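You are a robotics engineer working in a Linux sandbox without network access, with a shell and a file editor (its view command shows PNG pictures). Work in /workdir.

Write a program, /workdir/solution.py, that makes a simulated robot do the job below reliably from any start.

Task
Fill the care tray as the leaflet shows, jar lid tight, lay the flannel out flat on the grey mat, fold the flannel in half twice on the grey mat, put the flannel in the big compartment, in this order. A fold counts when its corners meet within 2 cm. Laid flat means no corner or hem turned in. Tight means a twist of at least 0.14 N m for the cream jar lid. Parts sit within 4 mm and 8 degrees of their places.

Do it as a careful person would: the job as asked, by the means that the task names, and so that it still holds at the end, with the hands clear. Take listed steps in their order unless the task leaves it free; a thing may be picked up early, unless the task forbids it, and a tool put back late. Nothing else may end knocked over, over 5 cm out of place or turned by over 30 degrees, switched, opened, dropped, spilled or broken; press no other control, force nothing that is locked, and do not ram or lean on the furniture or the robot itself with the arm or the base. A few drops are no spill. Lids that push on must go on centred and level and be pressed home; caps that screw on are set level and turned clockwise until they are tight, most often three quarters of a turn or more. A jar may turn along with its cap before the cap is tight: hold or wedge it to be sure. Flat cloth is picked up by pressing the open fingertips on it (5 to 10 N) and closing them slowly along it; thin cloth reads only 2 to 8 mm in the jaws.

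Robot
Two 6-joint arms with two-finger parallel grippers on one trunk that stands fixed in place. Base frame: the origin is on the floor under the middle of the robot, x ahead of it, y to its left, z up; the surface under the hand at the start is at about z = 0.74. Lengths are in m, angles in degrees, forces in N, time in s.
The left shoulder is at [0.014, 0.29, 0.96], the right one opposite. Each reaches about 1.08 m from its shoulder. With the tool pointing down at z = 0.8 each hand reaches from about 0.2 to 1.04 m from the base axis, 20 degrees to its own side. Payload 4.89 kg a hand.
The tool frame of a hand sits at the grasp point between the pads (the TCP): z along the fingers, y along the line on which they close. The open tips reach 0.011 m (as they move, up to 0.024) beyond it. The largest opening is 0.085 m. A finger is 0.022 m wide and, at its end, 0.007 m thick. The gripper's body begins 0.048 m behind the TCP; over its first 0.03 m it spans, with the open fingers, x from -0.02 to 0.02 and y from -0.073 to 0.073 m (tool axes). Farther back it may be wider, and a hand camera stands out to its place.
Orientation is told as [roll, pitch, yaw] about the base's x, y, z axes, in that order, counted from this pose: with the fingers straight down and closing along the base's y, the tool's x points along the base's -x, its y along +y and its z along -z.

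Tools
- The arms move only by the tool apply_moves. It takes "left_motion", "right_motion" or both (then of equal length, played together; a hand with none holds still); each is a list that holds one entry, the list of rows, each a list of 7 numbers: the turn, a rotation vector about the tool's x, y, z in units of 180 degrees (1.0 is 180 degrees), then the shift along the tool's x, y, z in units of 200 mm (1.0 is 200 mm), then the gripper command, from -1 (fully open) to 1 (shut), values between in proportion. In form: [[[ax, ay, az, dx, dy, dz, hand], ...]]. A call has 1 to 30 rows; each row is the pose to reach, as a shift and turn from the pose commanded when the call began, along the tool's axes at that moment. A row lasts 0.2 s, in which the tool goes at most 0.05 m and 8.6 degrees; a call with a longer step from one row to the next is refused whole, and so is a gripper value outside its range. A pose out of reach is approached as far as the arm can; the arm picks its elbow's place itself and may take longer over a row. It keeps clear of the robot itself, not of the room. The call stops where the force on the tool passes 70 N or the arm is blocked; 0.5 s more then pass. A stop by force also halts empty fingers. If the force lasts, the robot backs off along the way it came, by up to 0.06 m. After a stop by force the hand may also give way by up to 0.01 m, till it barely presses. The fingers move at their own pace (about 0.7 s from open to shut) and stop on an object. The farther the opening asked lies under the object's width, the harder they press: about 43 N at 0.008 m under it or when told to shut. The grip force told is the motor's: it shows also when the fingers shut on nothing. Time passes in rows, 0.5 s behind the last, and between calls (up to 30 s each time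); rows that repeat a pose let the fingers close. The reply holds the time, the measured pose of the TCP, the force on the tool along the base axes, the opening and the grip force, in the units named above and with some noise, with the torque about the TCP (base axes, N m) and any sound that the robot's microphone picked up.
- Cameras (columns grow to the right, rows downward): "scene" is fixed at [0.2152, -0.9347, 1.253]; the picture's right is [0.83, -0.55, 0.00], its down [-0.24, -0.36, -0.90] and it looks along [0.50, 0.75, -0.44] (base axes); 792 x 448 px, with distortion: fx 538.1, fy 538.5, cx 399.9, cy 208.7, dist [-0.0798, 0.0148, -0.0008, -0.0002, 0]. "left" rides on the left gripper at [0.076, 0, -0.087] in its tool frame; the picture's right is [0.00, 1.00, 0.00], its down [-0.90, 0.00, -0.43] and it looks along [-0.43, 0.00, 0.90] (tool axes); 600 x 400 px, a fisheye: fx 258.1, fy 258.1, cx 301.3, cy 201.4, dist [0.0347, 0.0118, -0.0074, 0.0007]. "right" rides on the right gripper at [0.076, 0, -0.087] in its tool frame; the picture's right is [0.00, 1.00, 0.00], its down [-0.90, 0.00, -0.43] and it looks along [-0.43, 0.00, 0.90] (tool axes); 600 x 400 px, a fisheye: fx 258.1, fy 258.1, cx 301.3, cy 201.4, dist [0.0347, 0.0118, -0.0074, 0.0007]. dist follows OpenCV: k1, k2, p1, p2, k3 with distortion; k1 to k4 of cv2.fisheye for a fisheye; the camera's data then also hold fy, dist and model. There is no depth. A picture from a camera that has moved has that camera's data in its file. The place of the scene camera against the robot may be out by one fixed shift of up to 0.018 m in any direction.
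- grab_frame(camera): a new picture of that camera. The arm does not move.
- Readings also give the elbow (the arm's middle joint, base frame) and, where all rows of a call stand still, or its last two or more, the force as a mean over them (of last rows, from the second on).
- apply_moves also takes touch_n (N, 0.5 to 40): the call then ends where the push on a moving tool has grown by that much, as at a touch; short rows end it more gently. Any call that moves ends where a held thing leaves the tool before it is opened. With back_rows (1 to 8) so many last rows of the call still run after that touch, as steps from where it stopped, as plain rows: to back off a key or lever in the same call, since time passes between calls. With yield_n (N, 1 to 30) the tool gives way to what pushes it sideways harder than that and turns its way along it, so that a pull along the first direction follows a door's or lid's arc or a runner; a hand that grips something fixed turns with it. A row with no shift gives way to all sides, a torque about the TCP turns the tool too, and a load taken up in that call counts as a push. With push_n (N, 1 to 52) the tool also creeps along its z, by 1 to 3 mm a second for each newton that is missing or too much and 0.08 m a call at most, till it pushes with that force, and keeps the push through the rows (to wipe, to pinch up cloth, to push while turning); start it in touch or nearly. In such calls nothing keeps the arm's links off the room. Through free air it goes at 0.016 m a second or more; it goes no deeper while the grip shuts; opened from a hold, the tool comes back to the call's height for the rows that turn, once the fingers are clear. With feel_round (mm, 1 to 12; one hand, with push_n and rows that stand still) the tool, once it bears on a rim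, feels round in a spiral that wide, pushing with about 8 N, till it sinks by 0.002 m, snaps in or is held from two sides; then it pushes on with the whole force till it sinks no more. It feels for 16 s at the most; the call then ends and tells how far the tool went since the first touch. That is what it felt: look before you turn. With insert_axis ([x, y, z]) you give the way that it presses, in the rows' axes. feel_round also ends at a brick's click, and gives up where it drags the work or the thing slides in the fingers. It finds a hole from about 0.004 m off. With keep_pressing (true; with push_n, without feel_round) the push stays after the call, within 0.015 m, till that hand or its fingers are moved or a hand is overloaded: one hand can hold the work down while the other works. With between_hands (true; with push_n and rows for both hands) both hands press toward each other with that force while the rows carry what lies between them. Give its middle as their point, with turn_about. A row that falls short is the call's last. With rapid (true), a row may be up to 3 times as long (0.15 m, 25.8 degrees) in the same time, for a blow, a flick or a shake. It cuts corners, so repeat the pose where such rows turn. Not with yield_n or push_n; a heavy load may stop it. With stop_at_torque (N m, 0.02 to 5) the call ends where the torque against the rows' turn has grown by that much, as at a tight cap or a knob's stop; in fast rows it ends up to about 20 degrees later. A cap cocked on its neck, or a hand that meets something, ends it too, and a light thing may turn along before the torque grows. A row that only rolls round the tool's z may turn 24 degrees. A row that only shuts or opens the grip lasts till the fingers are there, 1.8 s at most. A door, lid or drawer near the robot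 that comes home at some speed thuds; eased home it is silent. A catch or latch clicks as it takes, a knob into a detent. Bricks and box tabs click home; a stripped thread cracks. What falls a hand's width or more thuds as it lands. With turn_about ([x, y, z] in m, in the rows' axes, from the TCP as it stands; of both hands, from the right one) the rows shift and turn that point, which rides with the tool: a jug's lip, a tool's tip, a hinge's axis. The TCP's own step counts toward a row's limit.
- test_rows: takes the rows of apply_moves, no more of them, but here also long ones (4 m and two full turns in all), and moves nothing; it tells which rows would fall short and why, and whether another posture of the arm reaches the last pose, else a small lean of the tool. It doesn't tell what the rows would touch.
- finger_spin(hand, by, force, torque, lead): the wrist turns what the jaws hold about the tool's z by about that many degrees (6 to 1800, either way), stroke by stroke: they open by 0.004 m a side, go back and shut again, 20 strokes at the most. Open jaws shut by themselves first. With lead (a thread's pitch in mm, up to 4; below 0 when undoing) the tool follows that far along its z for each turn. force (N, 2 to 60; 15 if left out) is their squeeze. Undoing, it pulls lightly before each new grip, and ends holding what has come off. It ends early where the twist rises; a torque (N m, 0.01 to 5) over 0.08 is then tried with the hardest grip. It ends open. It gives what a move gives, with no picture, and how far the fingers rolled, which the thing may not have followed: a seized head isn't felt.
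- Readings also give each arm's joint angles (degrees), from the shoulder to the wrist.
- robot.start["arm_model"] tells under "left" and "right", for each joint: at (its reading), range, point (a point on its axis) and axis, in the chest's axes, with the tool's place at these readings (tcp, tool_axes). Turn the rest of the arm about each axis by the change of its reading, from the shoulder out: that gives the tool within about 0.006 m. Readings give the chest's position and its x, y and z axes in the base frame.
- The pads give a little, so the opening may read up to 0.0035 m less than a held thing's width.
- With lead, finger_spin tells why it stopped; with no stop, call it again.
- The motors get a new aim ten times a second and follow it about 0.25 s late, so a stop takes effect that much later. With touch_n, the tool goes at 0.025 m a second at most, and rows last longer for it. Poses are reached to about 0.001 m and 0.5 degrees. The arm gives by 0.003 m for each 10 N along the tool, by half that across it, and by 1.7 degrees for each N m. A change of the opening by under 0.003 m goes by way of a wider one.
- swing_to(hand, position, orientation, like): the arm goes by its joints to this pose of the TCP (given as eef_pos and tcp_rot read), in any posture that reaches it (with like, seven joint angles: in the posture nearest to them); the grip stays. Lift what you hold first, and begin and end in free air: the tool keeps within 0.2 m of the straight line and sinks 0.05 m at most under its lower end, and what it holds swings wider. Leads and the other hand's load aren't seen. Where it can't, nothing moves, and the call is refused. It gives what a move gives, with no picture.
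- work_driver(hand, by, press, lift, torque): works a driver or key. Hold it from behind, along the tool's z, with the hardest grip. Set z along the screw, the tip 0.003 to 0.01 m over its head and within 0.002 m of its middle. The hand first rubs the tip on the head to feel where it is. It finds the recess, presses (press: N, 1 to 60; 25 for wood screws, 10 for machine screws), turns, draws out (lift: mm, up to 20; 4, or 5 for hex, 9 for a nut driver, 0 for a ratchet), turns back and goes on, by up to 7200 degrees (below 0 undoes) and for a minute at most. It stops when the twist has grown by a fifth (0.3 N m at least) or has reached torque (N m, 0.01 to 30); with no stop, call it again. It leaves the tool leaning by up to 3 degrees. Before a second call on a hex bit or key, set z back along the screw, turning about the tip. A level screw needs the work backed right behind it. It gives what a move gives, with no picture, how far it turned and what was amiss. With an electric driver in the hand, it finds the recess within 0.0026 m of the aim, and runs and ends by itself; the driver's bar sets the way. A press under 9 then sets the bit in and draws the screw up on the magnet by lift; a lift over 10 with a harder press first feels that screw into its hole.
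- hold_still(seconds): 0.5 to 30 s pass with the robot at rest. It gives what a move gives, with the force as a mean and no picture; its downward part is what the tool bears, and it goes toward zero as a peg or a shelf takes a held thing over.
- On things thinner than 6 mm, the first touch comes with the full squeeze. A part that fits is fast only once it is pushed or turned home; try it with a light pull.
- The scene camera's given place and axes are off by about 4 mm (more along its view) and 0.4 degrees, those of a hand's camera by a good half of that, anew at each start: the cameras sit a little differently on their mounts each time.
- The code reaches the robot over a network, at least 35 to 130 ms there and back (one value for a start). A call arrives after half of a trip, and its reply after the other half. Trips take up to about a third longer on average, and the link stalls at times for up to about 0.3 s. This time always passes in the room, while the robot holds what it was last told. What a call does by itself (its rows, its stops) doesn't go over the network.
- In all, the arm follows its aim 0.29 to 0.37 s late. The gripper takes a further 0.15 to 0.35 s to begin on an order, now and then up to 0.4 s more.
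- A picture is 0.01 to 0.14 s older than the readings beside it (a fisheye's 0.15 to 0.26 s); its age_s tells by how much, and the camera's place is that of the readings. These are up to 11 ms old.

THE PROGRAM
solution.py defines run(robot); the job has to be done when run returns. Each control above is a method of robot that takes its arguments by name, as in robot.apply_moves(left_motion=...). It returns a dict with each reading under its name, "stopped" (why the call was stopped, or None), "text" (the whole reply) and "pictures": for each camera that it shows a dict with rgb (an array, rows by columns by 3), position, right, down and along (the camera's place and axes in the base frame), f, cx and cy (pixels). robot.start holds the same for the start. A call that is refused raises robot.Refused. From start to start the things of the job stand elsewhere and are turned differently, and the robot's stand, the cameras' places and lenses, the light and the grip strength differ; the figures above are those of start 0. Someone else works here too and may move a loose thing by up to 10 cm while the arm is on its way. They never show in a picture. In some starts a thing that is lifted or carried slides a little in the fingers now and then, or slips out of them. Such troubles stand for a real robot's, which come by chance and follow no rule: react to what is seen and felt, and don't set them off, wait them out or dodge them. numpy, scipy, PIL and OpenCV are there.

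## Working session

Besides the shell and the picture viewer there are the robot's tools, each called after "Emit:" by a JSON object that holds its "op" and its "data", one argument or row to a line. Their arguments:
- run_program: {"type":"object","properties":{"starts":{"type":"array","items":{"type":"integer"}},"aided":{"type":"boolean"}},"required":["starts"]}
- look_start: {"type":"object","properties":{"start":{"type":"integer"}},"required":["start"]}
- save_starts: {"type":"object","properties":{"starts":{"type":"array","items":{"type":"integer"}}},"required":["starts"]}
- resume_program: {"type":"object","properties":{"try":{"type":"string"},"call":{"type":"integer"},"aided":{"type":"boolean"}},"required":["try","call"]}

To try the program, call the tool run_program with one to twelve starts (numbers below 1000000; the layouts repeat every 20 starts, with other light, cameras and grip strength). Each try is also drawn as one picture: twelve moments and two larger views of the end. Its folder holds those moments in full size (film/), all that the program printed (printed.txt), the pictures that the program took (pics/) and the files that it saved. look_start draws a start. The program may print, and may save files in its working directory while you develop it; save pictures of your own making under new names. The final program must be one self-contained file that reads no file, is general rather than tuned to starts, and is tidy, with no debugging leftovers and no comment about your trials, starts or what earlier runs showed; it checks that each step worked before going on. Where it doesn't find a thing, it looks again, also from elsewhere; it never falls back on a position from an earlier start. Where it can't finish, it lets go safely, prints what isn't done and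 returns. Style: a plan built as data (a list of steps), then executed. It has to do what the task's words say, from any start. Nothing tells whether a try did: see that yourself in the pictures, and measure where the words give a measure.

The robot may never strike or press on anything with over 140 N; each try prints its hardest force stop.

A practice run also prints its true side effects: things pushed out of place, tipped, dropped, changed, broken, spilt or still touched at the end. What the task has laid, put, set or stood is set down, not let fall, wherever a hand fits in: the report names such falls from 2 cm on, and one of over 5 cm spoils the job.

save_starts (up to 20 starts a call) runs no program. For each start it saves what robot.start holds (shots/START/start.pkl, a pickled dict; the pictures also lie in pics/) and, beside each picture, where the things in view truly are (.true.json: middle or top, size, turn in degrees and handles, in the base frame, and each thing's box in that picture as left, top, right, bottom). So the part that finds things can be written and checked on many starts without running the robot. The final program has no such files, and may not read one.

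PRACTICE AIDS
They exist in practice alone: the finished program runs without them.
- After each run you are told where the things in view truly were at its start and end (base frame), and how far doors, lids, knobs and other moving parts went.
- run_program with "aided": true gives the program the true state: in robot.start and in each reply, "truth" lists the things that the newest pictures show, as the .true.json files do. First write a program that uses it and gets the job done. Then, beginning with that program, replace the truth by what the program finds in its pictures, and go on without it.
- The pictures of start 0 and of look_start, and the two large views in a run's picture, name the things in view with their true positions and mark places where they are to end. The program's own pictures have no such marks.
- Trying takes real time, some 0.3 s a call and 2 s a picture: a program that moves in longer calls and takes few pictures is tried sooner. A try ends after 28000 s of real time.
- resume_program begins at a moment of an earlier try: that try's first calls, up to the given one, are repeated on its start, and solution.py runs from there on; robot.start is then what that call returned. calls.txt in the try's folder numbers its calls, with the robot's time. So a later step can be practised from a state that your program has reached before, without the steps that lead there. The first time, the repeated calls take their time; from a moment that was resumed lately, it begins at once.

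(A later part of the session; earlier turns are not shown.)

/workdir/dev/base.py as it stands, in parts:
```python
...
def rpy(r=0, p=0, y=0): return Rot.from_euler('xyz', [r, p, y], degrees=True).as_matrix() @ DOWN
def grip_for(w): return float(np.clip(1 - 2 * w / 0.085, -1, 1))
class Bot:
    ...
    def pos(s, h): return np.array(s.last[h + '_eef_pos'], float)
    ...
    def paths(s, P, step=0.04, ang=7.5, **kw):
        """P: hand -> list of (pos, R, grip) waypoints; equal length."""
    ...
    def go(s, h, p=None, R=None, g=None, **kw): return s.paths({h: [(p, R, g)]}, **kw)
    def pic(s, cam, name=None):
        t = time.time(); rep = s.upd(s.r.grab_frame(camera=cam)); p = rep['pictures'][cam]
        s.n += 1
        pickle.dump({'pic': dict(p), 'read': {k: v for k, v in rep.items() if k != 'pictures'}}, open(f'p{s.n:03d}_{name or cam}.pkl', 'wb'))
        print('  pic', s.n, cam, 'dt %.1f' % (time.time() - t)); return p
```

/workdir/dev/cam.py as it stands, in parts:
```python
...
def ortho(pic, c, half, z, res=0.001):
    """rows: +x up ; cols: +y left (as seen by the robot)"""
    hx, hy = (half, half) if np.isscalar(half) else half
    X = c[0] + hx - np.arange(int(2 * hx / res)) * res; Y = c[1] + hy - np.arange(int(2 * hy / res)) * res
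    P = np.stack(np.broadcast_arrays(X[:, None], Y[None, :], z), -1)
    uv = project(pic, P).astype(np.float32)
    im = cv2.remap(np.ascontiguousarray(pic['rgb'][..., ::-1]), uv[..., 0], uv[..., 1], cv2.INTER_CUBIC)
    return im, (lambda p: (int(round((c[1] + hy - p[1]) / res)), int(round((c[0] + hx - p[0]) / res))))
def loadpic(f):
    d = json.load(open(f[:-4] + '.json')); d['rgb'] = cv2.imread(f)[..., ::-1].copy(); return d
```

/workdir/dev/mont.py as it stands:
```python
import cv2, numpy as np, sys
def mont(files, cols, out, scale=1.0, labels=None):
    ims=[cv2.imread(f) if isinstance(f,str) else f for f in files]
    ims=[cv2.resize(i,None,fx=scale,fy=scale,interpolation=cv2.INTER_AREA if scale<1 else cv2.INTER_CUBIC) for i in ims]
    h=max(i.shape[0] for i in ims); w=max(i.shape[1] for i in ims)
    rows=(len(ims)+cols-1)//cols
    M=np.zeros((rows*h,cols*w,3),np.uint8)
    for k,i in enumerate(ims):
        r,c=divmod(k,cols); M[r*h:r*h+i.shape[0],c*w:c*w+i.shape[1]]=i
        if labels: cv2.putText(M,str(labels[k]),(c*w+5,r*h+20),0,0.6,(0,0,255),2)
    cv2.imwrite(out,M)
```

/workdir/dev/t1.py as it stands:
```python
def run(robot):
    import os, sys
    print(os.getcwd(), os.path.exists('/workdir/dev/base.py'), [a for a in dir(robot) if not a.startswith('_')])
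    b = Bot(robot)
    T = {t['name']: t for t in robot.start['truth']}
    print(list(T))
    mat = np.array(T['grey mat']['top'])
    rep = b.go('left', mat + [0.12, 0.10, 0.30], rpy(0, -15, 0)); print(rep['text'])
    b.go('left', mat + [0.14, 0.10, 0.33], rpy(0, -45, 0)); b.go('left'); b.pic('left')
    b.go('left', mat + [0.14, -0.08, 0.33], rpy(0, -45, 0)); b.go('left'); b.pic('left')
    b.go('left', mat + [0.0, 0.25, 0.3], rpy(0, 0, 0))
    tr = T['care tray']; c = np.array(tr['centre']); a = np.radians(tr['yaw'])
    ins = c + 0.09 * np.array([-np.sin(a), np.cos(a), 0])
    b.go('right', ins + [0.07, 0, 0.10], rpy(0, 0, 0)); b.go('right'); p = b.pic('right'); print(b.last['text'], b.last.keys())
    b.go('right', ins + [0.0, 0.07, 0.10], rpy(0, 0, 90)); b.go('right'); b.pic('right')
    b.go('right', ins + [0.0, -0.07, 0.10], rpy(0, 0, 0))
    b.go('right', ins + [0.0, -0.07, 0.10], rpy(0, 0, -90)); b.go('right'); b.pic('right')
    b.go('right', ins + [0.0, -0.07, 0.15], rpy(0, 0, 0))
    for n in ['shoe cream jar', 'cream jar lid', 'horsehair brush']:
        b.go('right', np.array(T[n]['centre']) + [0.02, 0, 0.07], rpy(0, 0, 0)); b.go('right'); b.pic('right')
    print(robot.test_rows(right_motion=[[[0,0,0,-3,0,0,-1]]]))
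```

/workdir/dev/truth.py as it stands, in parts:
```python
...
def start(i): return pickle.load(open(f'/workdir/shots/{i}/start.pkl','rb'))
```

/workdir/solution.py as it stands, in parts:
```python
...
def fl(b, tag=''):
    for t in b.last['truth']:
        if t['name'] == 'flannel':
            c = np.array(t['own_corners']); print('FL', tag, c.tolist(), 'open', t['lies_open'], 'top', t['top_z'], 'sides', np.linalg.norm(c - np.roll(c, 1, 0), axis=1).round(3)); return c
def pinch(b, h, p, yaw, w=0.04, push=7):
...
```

View /workdir/view/a.png

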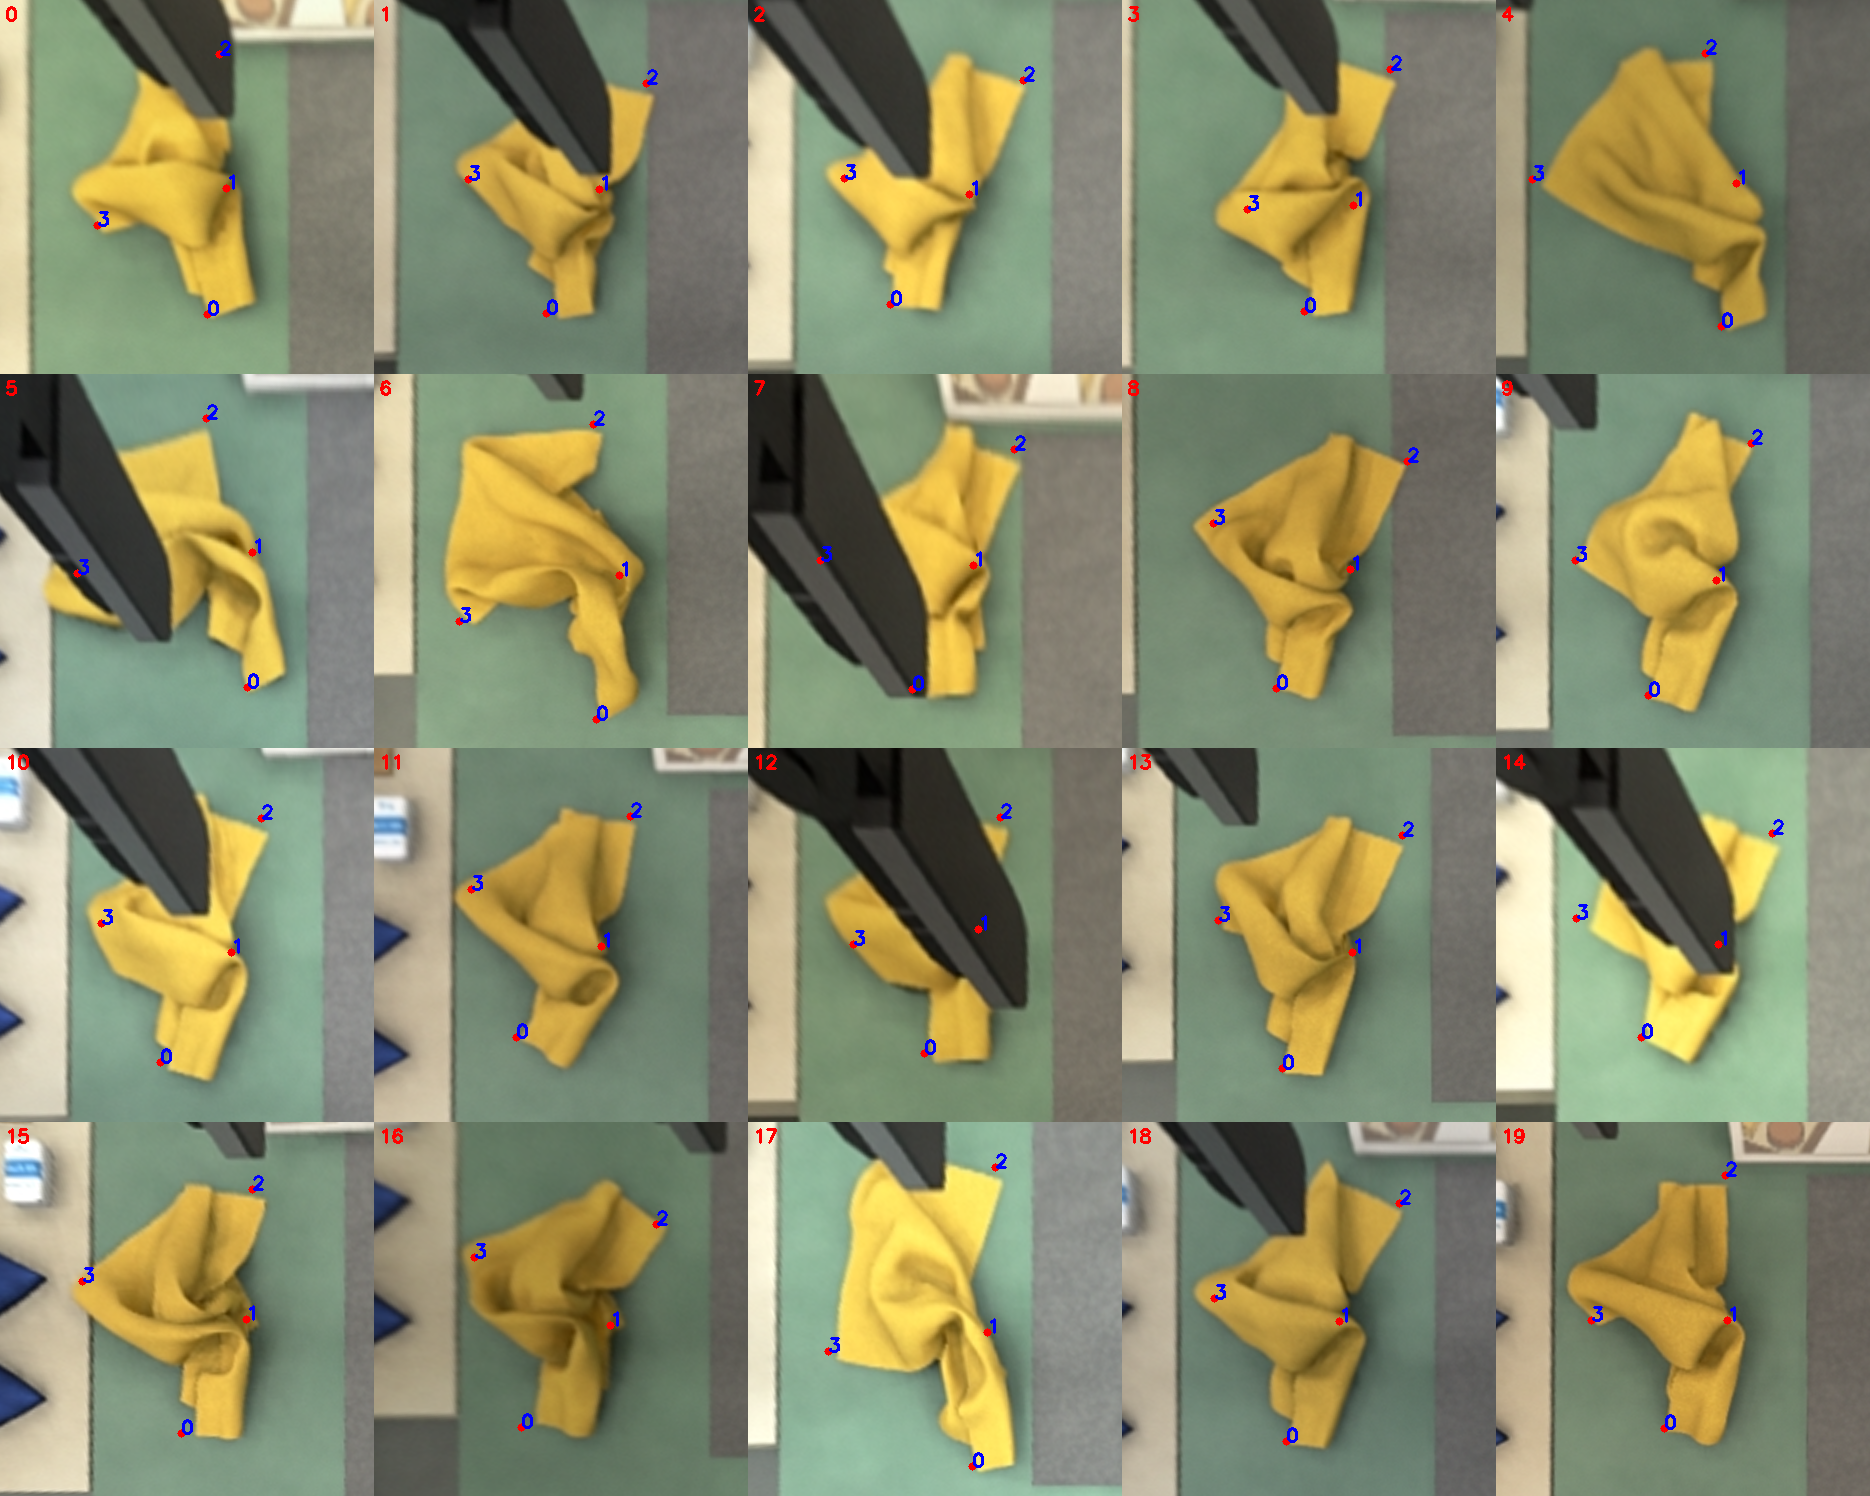

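Emit:
{"op": "run_program", "data": {
  "starts": [1],
  "aided": true
}}

```text
start 1: the program ran to its end; ended at 49 s after 27 calls; force stops 0; side effects: none; picture: runs/004_start1/film.png
truly, at the start (base frame, m): care tray middle [0.606, -0.196, 0.756], turned -88.0 degrees; black polish tin middle [0.585, -0.341, 0.751], turned -90.0 degrees; brown polish tin middle [0.746, -0.432, 0.751], turned 10.0 degrees; suede block middle [0.607, -0.442, 0.753], turned -165.0 degrees; horsehair brush middle [0.704, -0.35, 0.756], turned -16.0 degrees; shoe cream jar middle [0.825, -0.324, 0.762], turned 128.0 degrees; cream jar lid middle [0.521, -0.509, 0.747], turned -135.0 degrees; flannel middle [0.676, 0.332, 0.758], its own corners [[0.576, 0.344, 0.741], [0.675, 0.302, 0.741], [0.76, 0.264, 0.744], [0.683, 0.407, 0.741]], 25% lying open; grey mat top [0.678, 0.095, 0.742], turned -90.0 degrees; big compartment top [0.534, -0.199, 0.746], turned -88.0 degrees; heel trim middle [0.651, -0.603, 0.756], turned -90.0 degrees; heel block middle [0.567, -0.603, 0.754], turned -90.0 degrees; leaflet middle [0.947, 0.12, 0.873], turned -90.0 degrees; heel lift middle [0.735, -0.603, 0.752], turned -90.0 degrees
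truly, at the end (base frame, m): care tray middle [0.606, -0.196, 0.756], turned -88.0 degrees; black polish tin middle [0.585, -0.341, 0.751], turned -90.0 degrees; brown polish tin middle [0.746, -0.432, 0.751], turned 10.0 degrees; suede block middle [0.607, -0.442, 0.753], turned -165.0 degrees; horsehair brush middle [0.704, -0.35, 0.756], turned -16.0 degrees; shoe cream jar middle [0.825, -0.324, 0.762], turned 128.0 degrees; cream jar lid middle [0.521, -0.509, 0.747], turned -135.0 degrees; flannel middle [0.622, 0.115, 0.747], its own corners [[0.775, 0.15, 0.755], [0.641, 0.082, 0.743], [0.473, 0.113, 0.768], [0.704, 0.078, 0.744]], 46% lying open; grey mat top [0.678, 0.095, 0.742], turned -90.0 degrees; big compartment top [0.534, -0.199, 0.746], turned -88.0 degrees; leaflet middle [0.947, 0.12, 0.873], turned -90.0 degrees; heel trim middle [0.651, -0.603, 0.756], turned -90.0 degrees; heel lift middle [0.735, -0.603, 0.752], turned -90.0 degrees; heel block middle [0.567, -0.603, 0.754], turned -90.0 degrees; heel tip middle [0.819, -0.603, 0.758], turned -90.0 degrees
 1.6
FL  [[0.574, 0.341, 0.747], [0.675, 0.302, 0.741], [0.757, 0.276, 0.84], [0.699, 0.418, 0.75]] open 0.24 top 0.855 sides [0.147 0.108 0.131 0.178]
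  mv {'left': ([0.6803, 0.1431, 1.2186], [0.0, -0.1, -0.2], [0.7, -0.6, -0.3], 0.0025)} stop None clk 17.4 dt 8.6 []
  pic 4 left dt 1.7
FL  [[0.673, 0.215, 0.861], [0.64, 0.077, 1.0], [0.694, 0.143, 1.195], [0.696, 0.138, 0.953]] open 0.12 top 1.208 sides [0.122 0.199 0.213 0.242]
  mv {'right': ([0.6781, -0.1242, 0.9802], [-0.1, 0.0, 0.0], [-0.7, 0.4, 1.4], 0.0853)} stop None clk 19.4 dt 4.7 []
  mv {'right': ([0.678, -0.1554, 0.9805], [0.1, -60.3, 89.8], [0.3, 0.4, -1.3], 0.0853)} stop None clk 23.1 dt 8.9 []
  pic 5 right dt 2.3
FL  [[0.674, 0.213, 0.861], [0.644, 0.074, 1.001], [0.694, 0.143, 1.196], [0.699, 0.15, 0.954]] open 0.12 top 1.208 sides [0.115 0.2   0.213 0.242]
  mv {'left': ([0.6803, 0.1438, 1.2194], [0.0, -0.2, 45.4], [0.7, 0.0, 0.4], 0.0025)} stop None clk 25.3 dt 5.7 []
  mv {'left': ([0.6804, 0.1438, 1.2194], [0.1, -0.2, 45.3], [-0.2, 0.2, 0.1], 0.0025)} stop None clk 26.3 dt 3.5 []
  pic 6 right dt 1.7
FL  [[0.651, 0.194, 0.861], [0.686, 0.06, 1.001], [0.691, 0.153, 1.196], [0.689, 0.159, 0.954]] open 0.12 top 1.208 sides [0.106 0.197 0.216 0.242]
  mv {'left': ([0.6806, 0.1438, 1.2197], [0.2, 0.0, 89.8], [-0.2, -0.5, 0.0], 0.0025)} stop None clk 28.3 dt 5.1 []
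  mv {'left': ([0.6806, 0.1438, 1.2197], [0.2, 0.0, 89.7], [-0.2, -0.5, -1.0], 0.0025)} stop None clk 29.2 dt 1.9 []
  pic 7 right dt 1.6
FL  [[0.638, 0.169, 0.861], [0.735, 0.073, 1.002], [0.681, 0.159, 1.196], [0.673, 0.159, 0.954]] open 0.11 top 1.208 sides [0.1   0.196 0.219 0.242]
  mv {'left': ([0.6809, 0.1438, 1.2195], [0.0, 0.0, 0.3], [-0.1, 0.2, 0.7], 0.0025)} stop None clk 32.5 dt 8.4 []
  mv {'right': ([0.6782, -0.2549, 0.9987], [-0.1, -0.2, 0.3], [0.2, 0.8, 0.3], 0.0853)} stop None clk 36.0 dt 11.2 []
  mv {'left': ([0.5377, 0.0946, 0.8293], [0.0, 0.0, 0.4], [-0.3, -0.4, -0.6], 0.0025)} stop None clk 42.9 dt 25.3 []
  mv {'left': ([0.4784, 0.0945, 0.7811], [0.0, 0.0, 0.4], [0.2, 0.2, -0.5], 0.0025)} stop None clk 44.6 dt 6.3 []
  mv {'left': ([0.4782, 0.0944, 0.781], [0.0, 0.0, 0.4], [0.5, 0.3, -0.4], 0.0855)} stop None clk 46.4 dt 4.6 []
  mv {'left': ([0.7174, 0.0959, 0.9782], [0.0, 0.1, 0.4], [-0.4, 0.0, 0.8], 0.0855)} stop None clk 48.7 dt 1.5 []
  pic 8 left dt 2.2
FL  [[0.775, 0.15, 0.755], [0.641, 0.082, 0.743], [0.473, 0.113, 0.768], [0.704, 0.078, 0.744]] open 0.46 top 0.769 sides [0.102 0.151 0.173 0.235]
```

```bash
cd /workdir; cut -c1-200 runs/004_start1/printed.txt | head -18; python3 -c "
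import sys,glob; sys.path.insert(0,'dev')
from mont import *
f=sorted(glob.glob('runs/004_start1/pics/*.png'))[3:]
mont(f,3,'view/a.png',1.0)
"
```

```text
FL  [[0.576, 0.344, 0.741], [0.675, 0.302, 0.741], [0.76, 0.264, 0.744], [0.683, 0.407, 0.741]] open 0.25 top 0.791 sides [0.124 0.108 0.093 0.162]
  mv {'left': ([0.736, 0.3326, 0.8805], [-0.1, 0.1, 0.0], [-0.5, 0.4, 0.4], 0.0854)} stop None clk 2.3 dt 1.6 []
  pic 1 left dt 1.6
FL  [[0.576, 0.344, 0.741], [0.675, 0.302, 0.741], [0.76, 0.264, 0.744], [0.683, 0.407, 0.741]] open 0.25 top 0.791 sides [0.124 0.108 0.093 0.162]
  mv {'left': ([0.7441, 0.2771, 0.8602], [-0.2, 0.0, 0.1], [0.2, -1.1, 0.7], 0.0403)} stop None clk 4.2 dt 1.1 []
  mv {'left': ([0.7444, 0.2749, 0.7849], [0.0, -0.2, 0.1], [0.2, -0.2, 0.1], 0.0403)} stop None clk 5.4 dt 0.7 []
  mv {'left': ([0.745, 0.2771, 0.7645], [-0.1, -0.2, 0.1], [-0.3, 0.2, 1.6], 0.0403)} stop stopped in row 6 (left hand): the force on the tool changed by as much as was asked; the commanded pose now l
  mv {'left': ([0.7454, 0.2756, 0.7658], [-0.3, -0.2, -0.2], [-1.1, -5.3, 6.9], 0.0025)} stop None clk 13.2 dt 15.6 []
  pic 2 left dt 2.5
  mv {'left': ([0.7437, 0.2769, 0.8636], [0.0, -0.2, -0.2], [0.0, 0.0, 0.9], 0.0025)} stop None clk 14.6 dt 5.1 []
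  pic 3 left dt 1.6
FL  [[0.574, 0.341, 0.747], [0.675, 0.302, 0.741], [0.757, 0.276, 0.84], [0.699, 0.418, 0.75]] open 0.24 top 0.855 sides [0.147 0.108 0.131 0.178]
  mv {'left': ([0.6803, 0.1431, 1.2186], [0.0, -0.1, -0.2], [0.7, -0.6, -0.3], 0.0025)} stop None clk 17.4 dt 8.6 []
  pic 4 left dt 1.7
FL  [[0.673, 0.215, 0.861], [0.64, 0.077, 1.0], [0.694, 0.143, 1.195], [0.696, 0.138, 0.953]] open 0.12 top 1.208 sides [0.122 0.199 0.213 0.242]
  mv {'right': ([0.6781, -0.1242, 0.9802], [-0.1, 0.0, 0.0], [-0.7, 0.4, 1.4], 0.0853)} stop None clk 19.4 dt 4.7 []
  mv {'right': ([0.678, -0.1554, 0.9805], [0.1, -60.3, 89.8], [0.3, 0.4, -1.3], 0.0853)} stop None clk 23.1 dt 8.9 []
  pic 5 right dt 2.3
```

View /workdir/view/a.png

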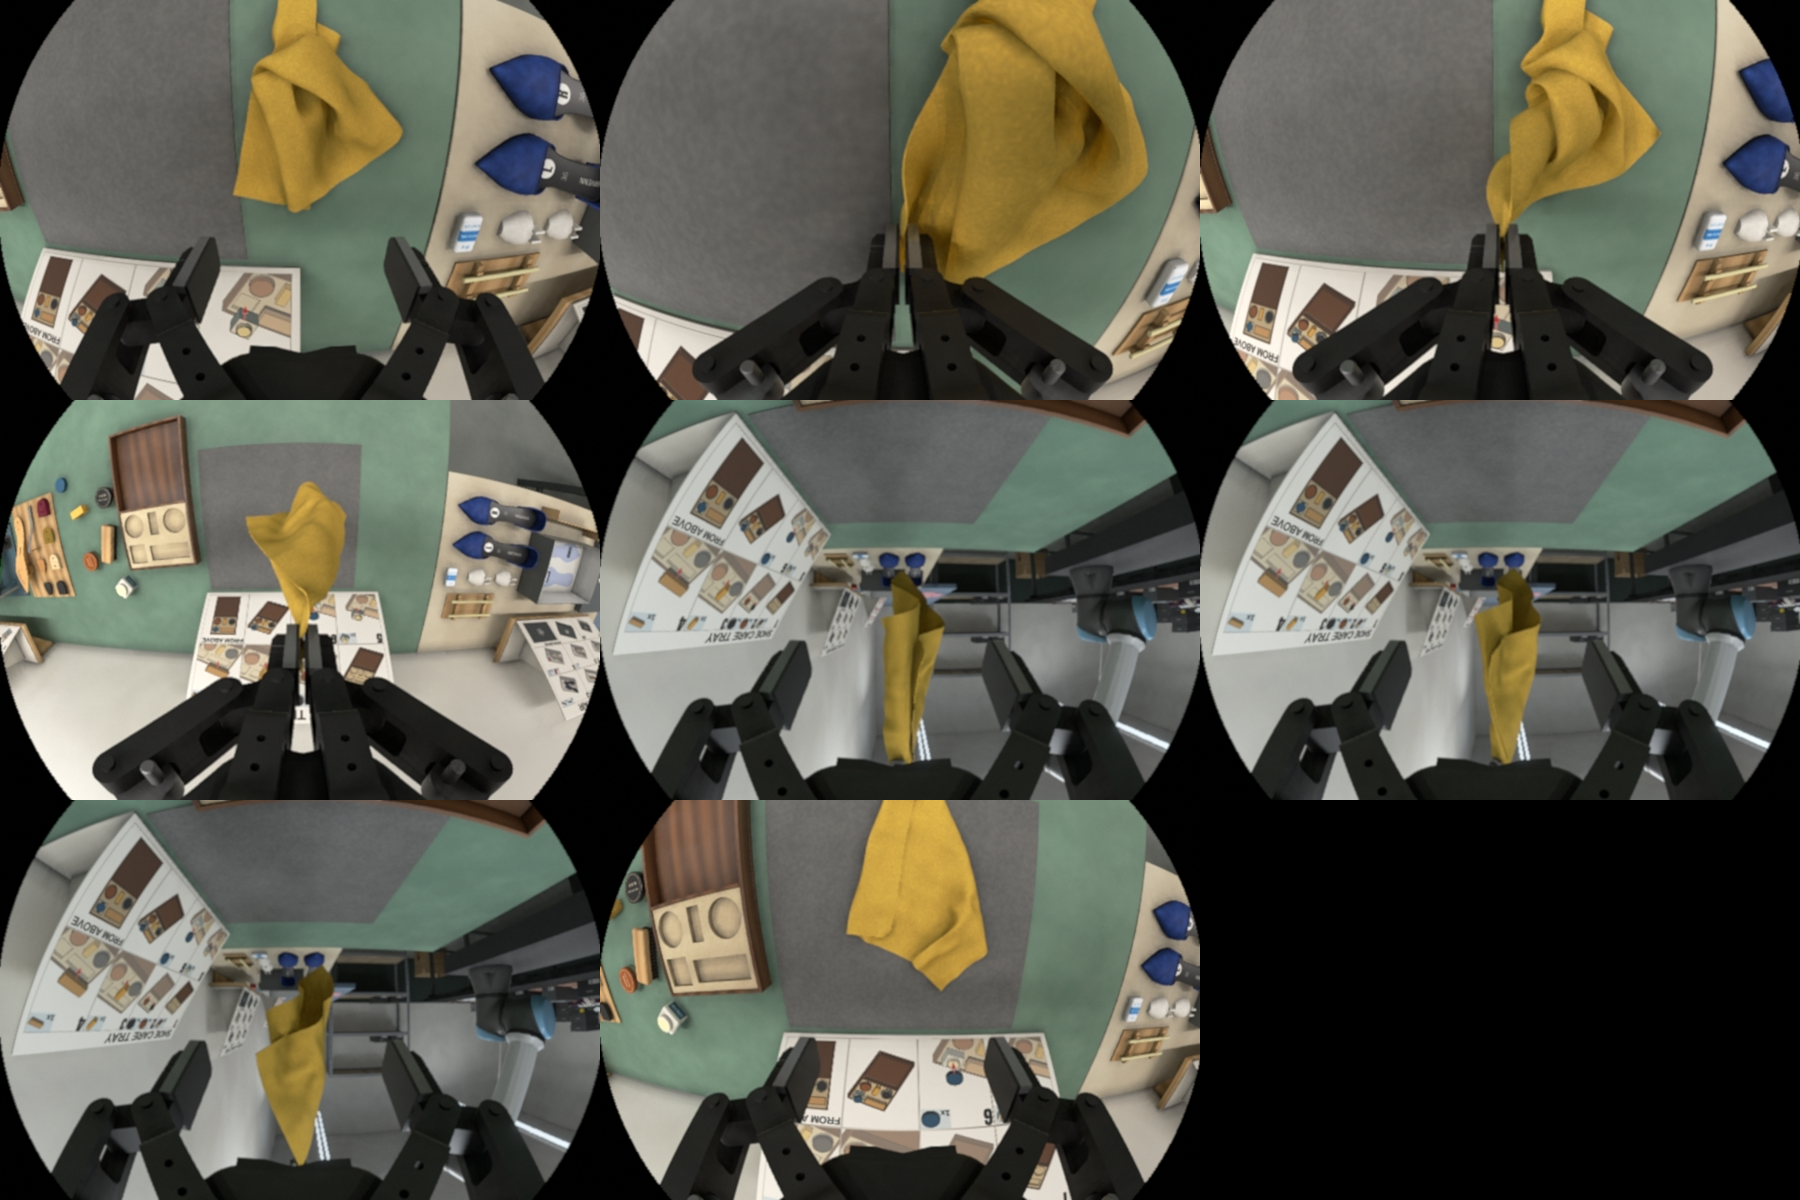

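```bash
cd /workdir; grep -m1 "stopped in" runs/004_start1/printed.txt; cat > dev/t3.py <<'E'
import sys; sys.path.insert(0, '/workdir/dev')
from cam import *
L = 0.25
def fl(b, tag=''):
    for t in b.last['truth']:
        if t['name'] == 'flannel':
            c = np.array(t['own_corners']); print('FL', tag, c.tolist(), 'open', t['lies_open'], 'top', t['top_z'], 'sides', np.linalg.norm(c - np.roll(c, 1, 0), axis=1).round(3)); return c
def unit(v): return np.asarray(v, float) / np.linalg.norm(v)
def see(b, c, tag):
    b.paths({'left': [([c[0] + 0.03, c[1], 1.0], rpy(), -1)], 'right': [([0.55, c[1] - 0.45, 1.0], rpy(), -1)]})
    p = b.pic('left'); cs = fl(b, tag)
    res = 0.001; half = 0.27
    im, px = ortho(p, c, half, 0.745, res)
    f = cv2.GaussianBlur(im.astype(np.float32), (0, 0), 1.0)
    m = ((np.minimum(f[..., 2], f[..., 1] * 1.25) - f[..., 0]) / (f[..., 2] + 10) > 0.36) & (f[..., 2] > f[..., 1]) & (f[..., 2] > 40)
    m = cv2.morphologyEx(m.astype(np.uint8), cv2.MORPH_OPEN, np.ones((3, 3)))
    con = max(cv2.findContours(m, cv2.RETR_EXTERNAL, cv2.CHAIN_APPROX_NONE)[0], key=cv2.contourArea)
    m[:] = 0; cv2.drawContours(m, [con], 0, 1, -1)
    pts = con[:, 0]; r = 22
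    disc = cv2.circle(np.zeros((2 * r + 1,) * 2, np.float32), (r, r), r, 1, -1); disc /= disc.sum()
    fill = cv2.filter2D(m.astype(np.float32), -1, disc)[pts[:, 1], pts[:, 0]]
    W = lambda q: np.array([c[0] + half - q[1] * res, c[1] + half - q[0] * res])
    V = []
    for i in np.argsort(fill):
        if fill[i] > 0.43: break
        near = np.linalg.norm(pts - pts[i], axis=1) < 18
        if fill[i] > fill[near].min() or any(np.linalg.norm(W(pts[i]) - v['p']) < 0.02 for v in V): continue
        yy, xx = np.nonzero(m); k = np.hypot(xx - pts[i][0], yy - pts[i][1]) < 30
        V.append({'p': W(pts[i]), 'ang': fill[i] * 360, 'in': unit(W([xx[k].mean(), yy[k].mean()]) - W(pts[i]))})
    yy, xx = np.nonzero(m); A = W([xx, yy]).T
    for k, v in enumerate(V): cv2.circle(im, px(v['p']), 4, (255, 0, 0), -1); cv2.putText(im, '%d' % v['ang'], px(v['p']), 0, 0.5, (255, 255, 255), 1)
    for k, q in enumerate(cs): cv2.circle(im, px(q), 3, (0, 0, 255), -1)
    area = len(A) * res * res / L / L
    cv2.putText(im, '%s area %.2f' % (tag, area), (10, 530), 0, 0.7, (0, 0, 255), 2)
    return im, px, V, A, area
def pinch(b, G, w=0.034, push=7):
    b.paths({h: [([p[0], p[1], 0.85], rpy(0, 0, yaw), grip_for(w)), ([p[0], p[1], 0.78], None, None)] for h, (p, yaw) in G.items()})
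    for h, (p, yaw) in G.items():
        b.go(h, [p[0], p[1], 0.75], touch_n=4, step=0.005)
        b.paths({h: [(None, None, g) for g in np.linspace(grip_for(w), 1, 5)[1:]]}, push_n=push)
def close_yaw(d, near):
    y = np.degrees(np.arctan2(d[1], d[0])) - 90
    return (y - near + 90) % 180 - 90 + near
def drag(b, v, mat):
    p = v['p'] + 0.016 * v['in']
    pinch(b, {'left': (p, close_yaw([-v['in'][1], v['in'][0]], 0))})
    x = mat[0] - 0.03
    b.paths({'left': [([p[0], p[1], 0.95], None, None), ([x, mat[1] - 0.12, 1.16], rpy(0, 0, -90), None)]})
    b.paths({'left': [([x, mat[1] - 0.12, 1.11], None, None), ([x, mat[1] + 0.17, 0.80], None, None), ([x, mat[1] + 0.22, 0.772], None, None)]}, step=0.03)
    b.paths({'left': [(None, None, 0.2), ([x, mat[1] + 0.23, 0.88], None, None)]})
def lay(b, a, c, mat, A):
    if a['p'][1] < c['p'][1]: a, c = c, a
    e = unit(a['p'] - c['p']); n = np.array([-e[1], e[0]])
    if n @ (A.mean(0) - a['p']) < 0: n = -n
    pa, pc = a['p'] + 0.016 * a['in'], c['p'] + 0.016 * c['in']
    pinch(b, {'left': (pa, close_yaw(n, -90)), 'right': (pc, close_yaw(n, 90))})
    d = np.linalg.norm(pa - pc); x0 = mat[0] - 0.2; y = mat[1] + 0.01
    def both(x, z, d, rot=False): return {'left': [([x, y + d / 2, z], rpy(0, 0, -90) if rot else None, None)], 'right': [([x, y - d / 2, z], rpy(0, 0, 90) if rot else None, None)]}
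    def seq(*ps): return {h: sum((p[h] for p in ps), []) for h in ('left', 'right')}
    up = {'left': [([*pa, 0.85], None, None)], 'right': [([*pc, 0.85], None, None)]}
    b.paths(seq(up, both(x0, 1.12, d - 0.01, True)))
    for k in range(6):
        b.paths(seq(both(x0, 1.12, d + 0.006 * k), both(x0, 1.12, d + 0.006 * k), both(x0, 1.12, d + 0.006 * k)))
        t = (b.last['right_force'][1] - b.last['left_force'][1]) / 2; print('tension', d + 0.006 * k, t)
        if t > 1.2: break
    d = d + 0.006 * k - 0.004
    b.pic('scene'); fl(b, 'hang')
    b.paths(seq(both(x0, 1.03, d), both(mat[0] + 0.02, 0.80, d), both(mat[0] + 0.09, 0.771, d)), step=0.03)
    b.paths({h: [(None, None, 0.1), (b.pos(h) + [0.005, 0, 0.1], None, None)] for h in ('left', 'right')})
def best_pair(V, A):
    best = None
    for i, a in enumerate(V):
        for c in V[:i]:
            d = np.linalg.norm(a['p'] - c['p'])
            if not 0.88 * L < d < 1.3 * L: continue
            e = (a['p'] - c['p']) / d; s = (A - a['p']) @ [-e[1], e[0]]
            out = min((s > 0.004).mean(), (s < -0.004).mean())
            cost = abs(d - L) / 0.015 + out / 0.04 + sum(max(0, abs(v['ang'] - 92) - 8) / 40 for v in (a, c)) + max(0, abs(e[0]) - 0.5) * 3
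            if best is None or cost < best[0]: best = (cost, a, c)
    return best
def run(robot):
    b = Bot(robot)
    T = {t['name']: t for t in robot.start['truth']}
    mat = np.array(T['grey mat']['top']); c = np.array(T['flannel']['centre'])
    for k in range(4):
        im, px, V, A, area = see(b, c, 'r%d' % k); c = mat
        pair = best_pair(V, A)
        if pair: cv2.line(im, px(pair[1]['p']), px(pair[2]['p']), (255, 0, 255), 1); print('pair cost', pair[0])
        cv2.imwrite('c%d.png' % k, im)
        if area > 0.97 or k == 3: break
        if pair and pair[0] < 6: lay(b, pair[1], pair[2], mat, A)
        else: drag(b, min(V, key=lambda v: v['ang']), mat)
E
cat dev/base.py dev/t3.py > solution.py
python3 - <<'E'
import sys; sys.path.insert(0,'/workdir/dev')
from cam import *; from mont import *
ims=[]
for f in ['013','017','022']:
    p=loadpic(f'/workdir/runs/003_start1/pics/{f}_right.png')
    im,px=ortho(p,[0.696,-0.193],0.11,0.765,0.00035); ims.append(im)
mont(ims,3,'/workdir/view/a.png')
E
```

```text
  mv {'left': ([0.745, 0.2771, 0.7645], [-0.1, -0.2, 0.1], [-0.3, 0.2, 1.6], 0.0403)} stop stopped in row 6 (left hand): the force on the tool changed by as much as was asked; the commanded pose now lies on the row's line, as far along as the tool got clk 7.2 dt 2.9 []
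```

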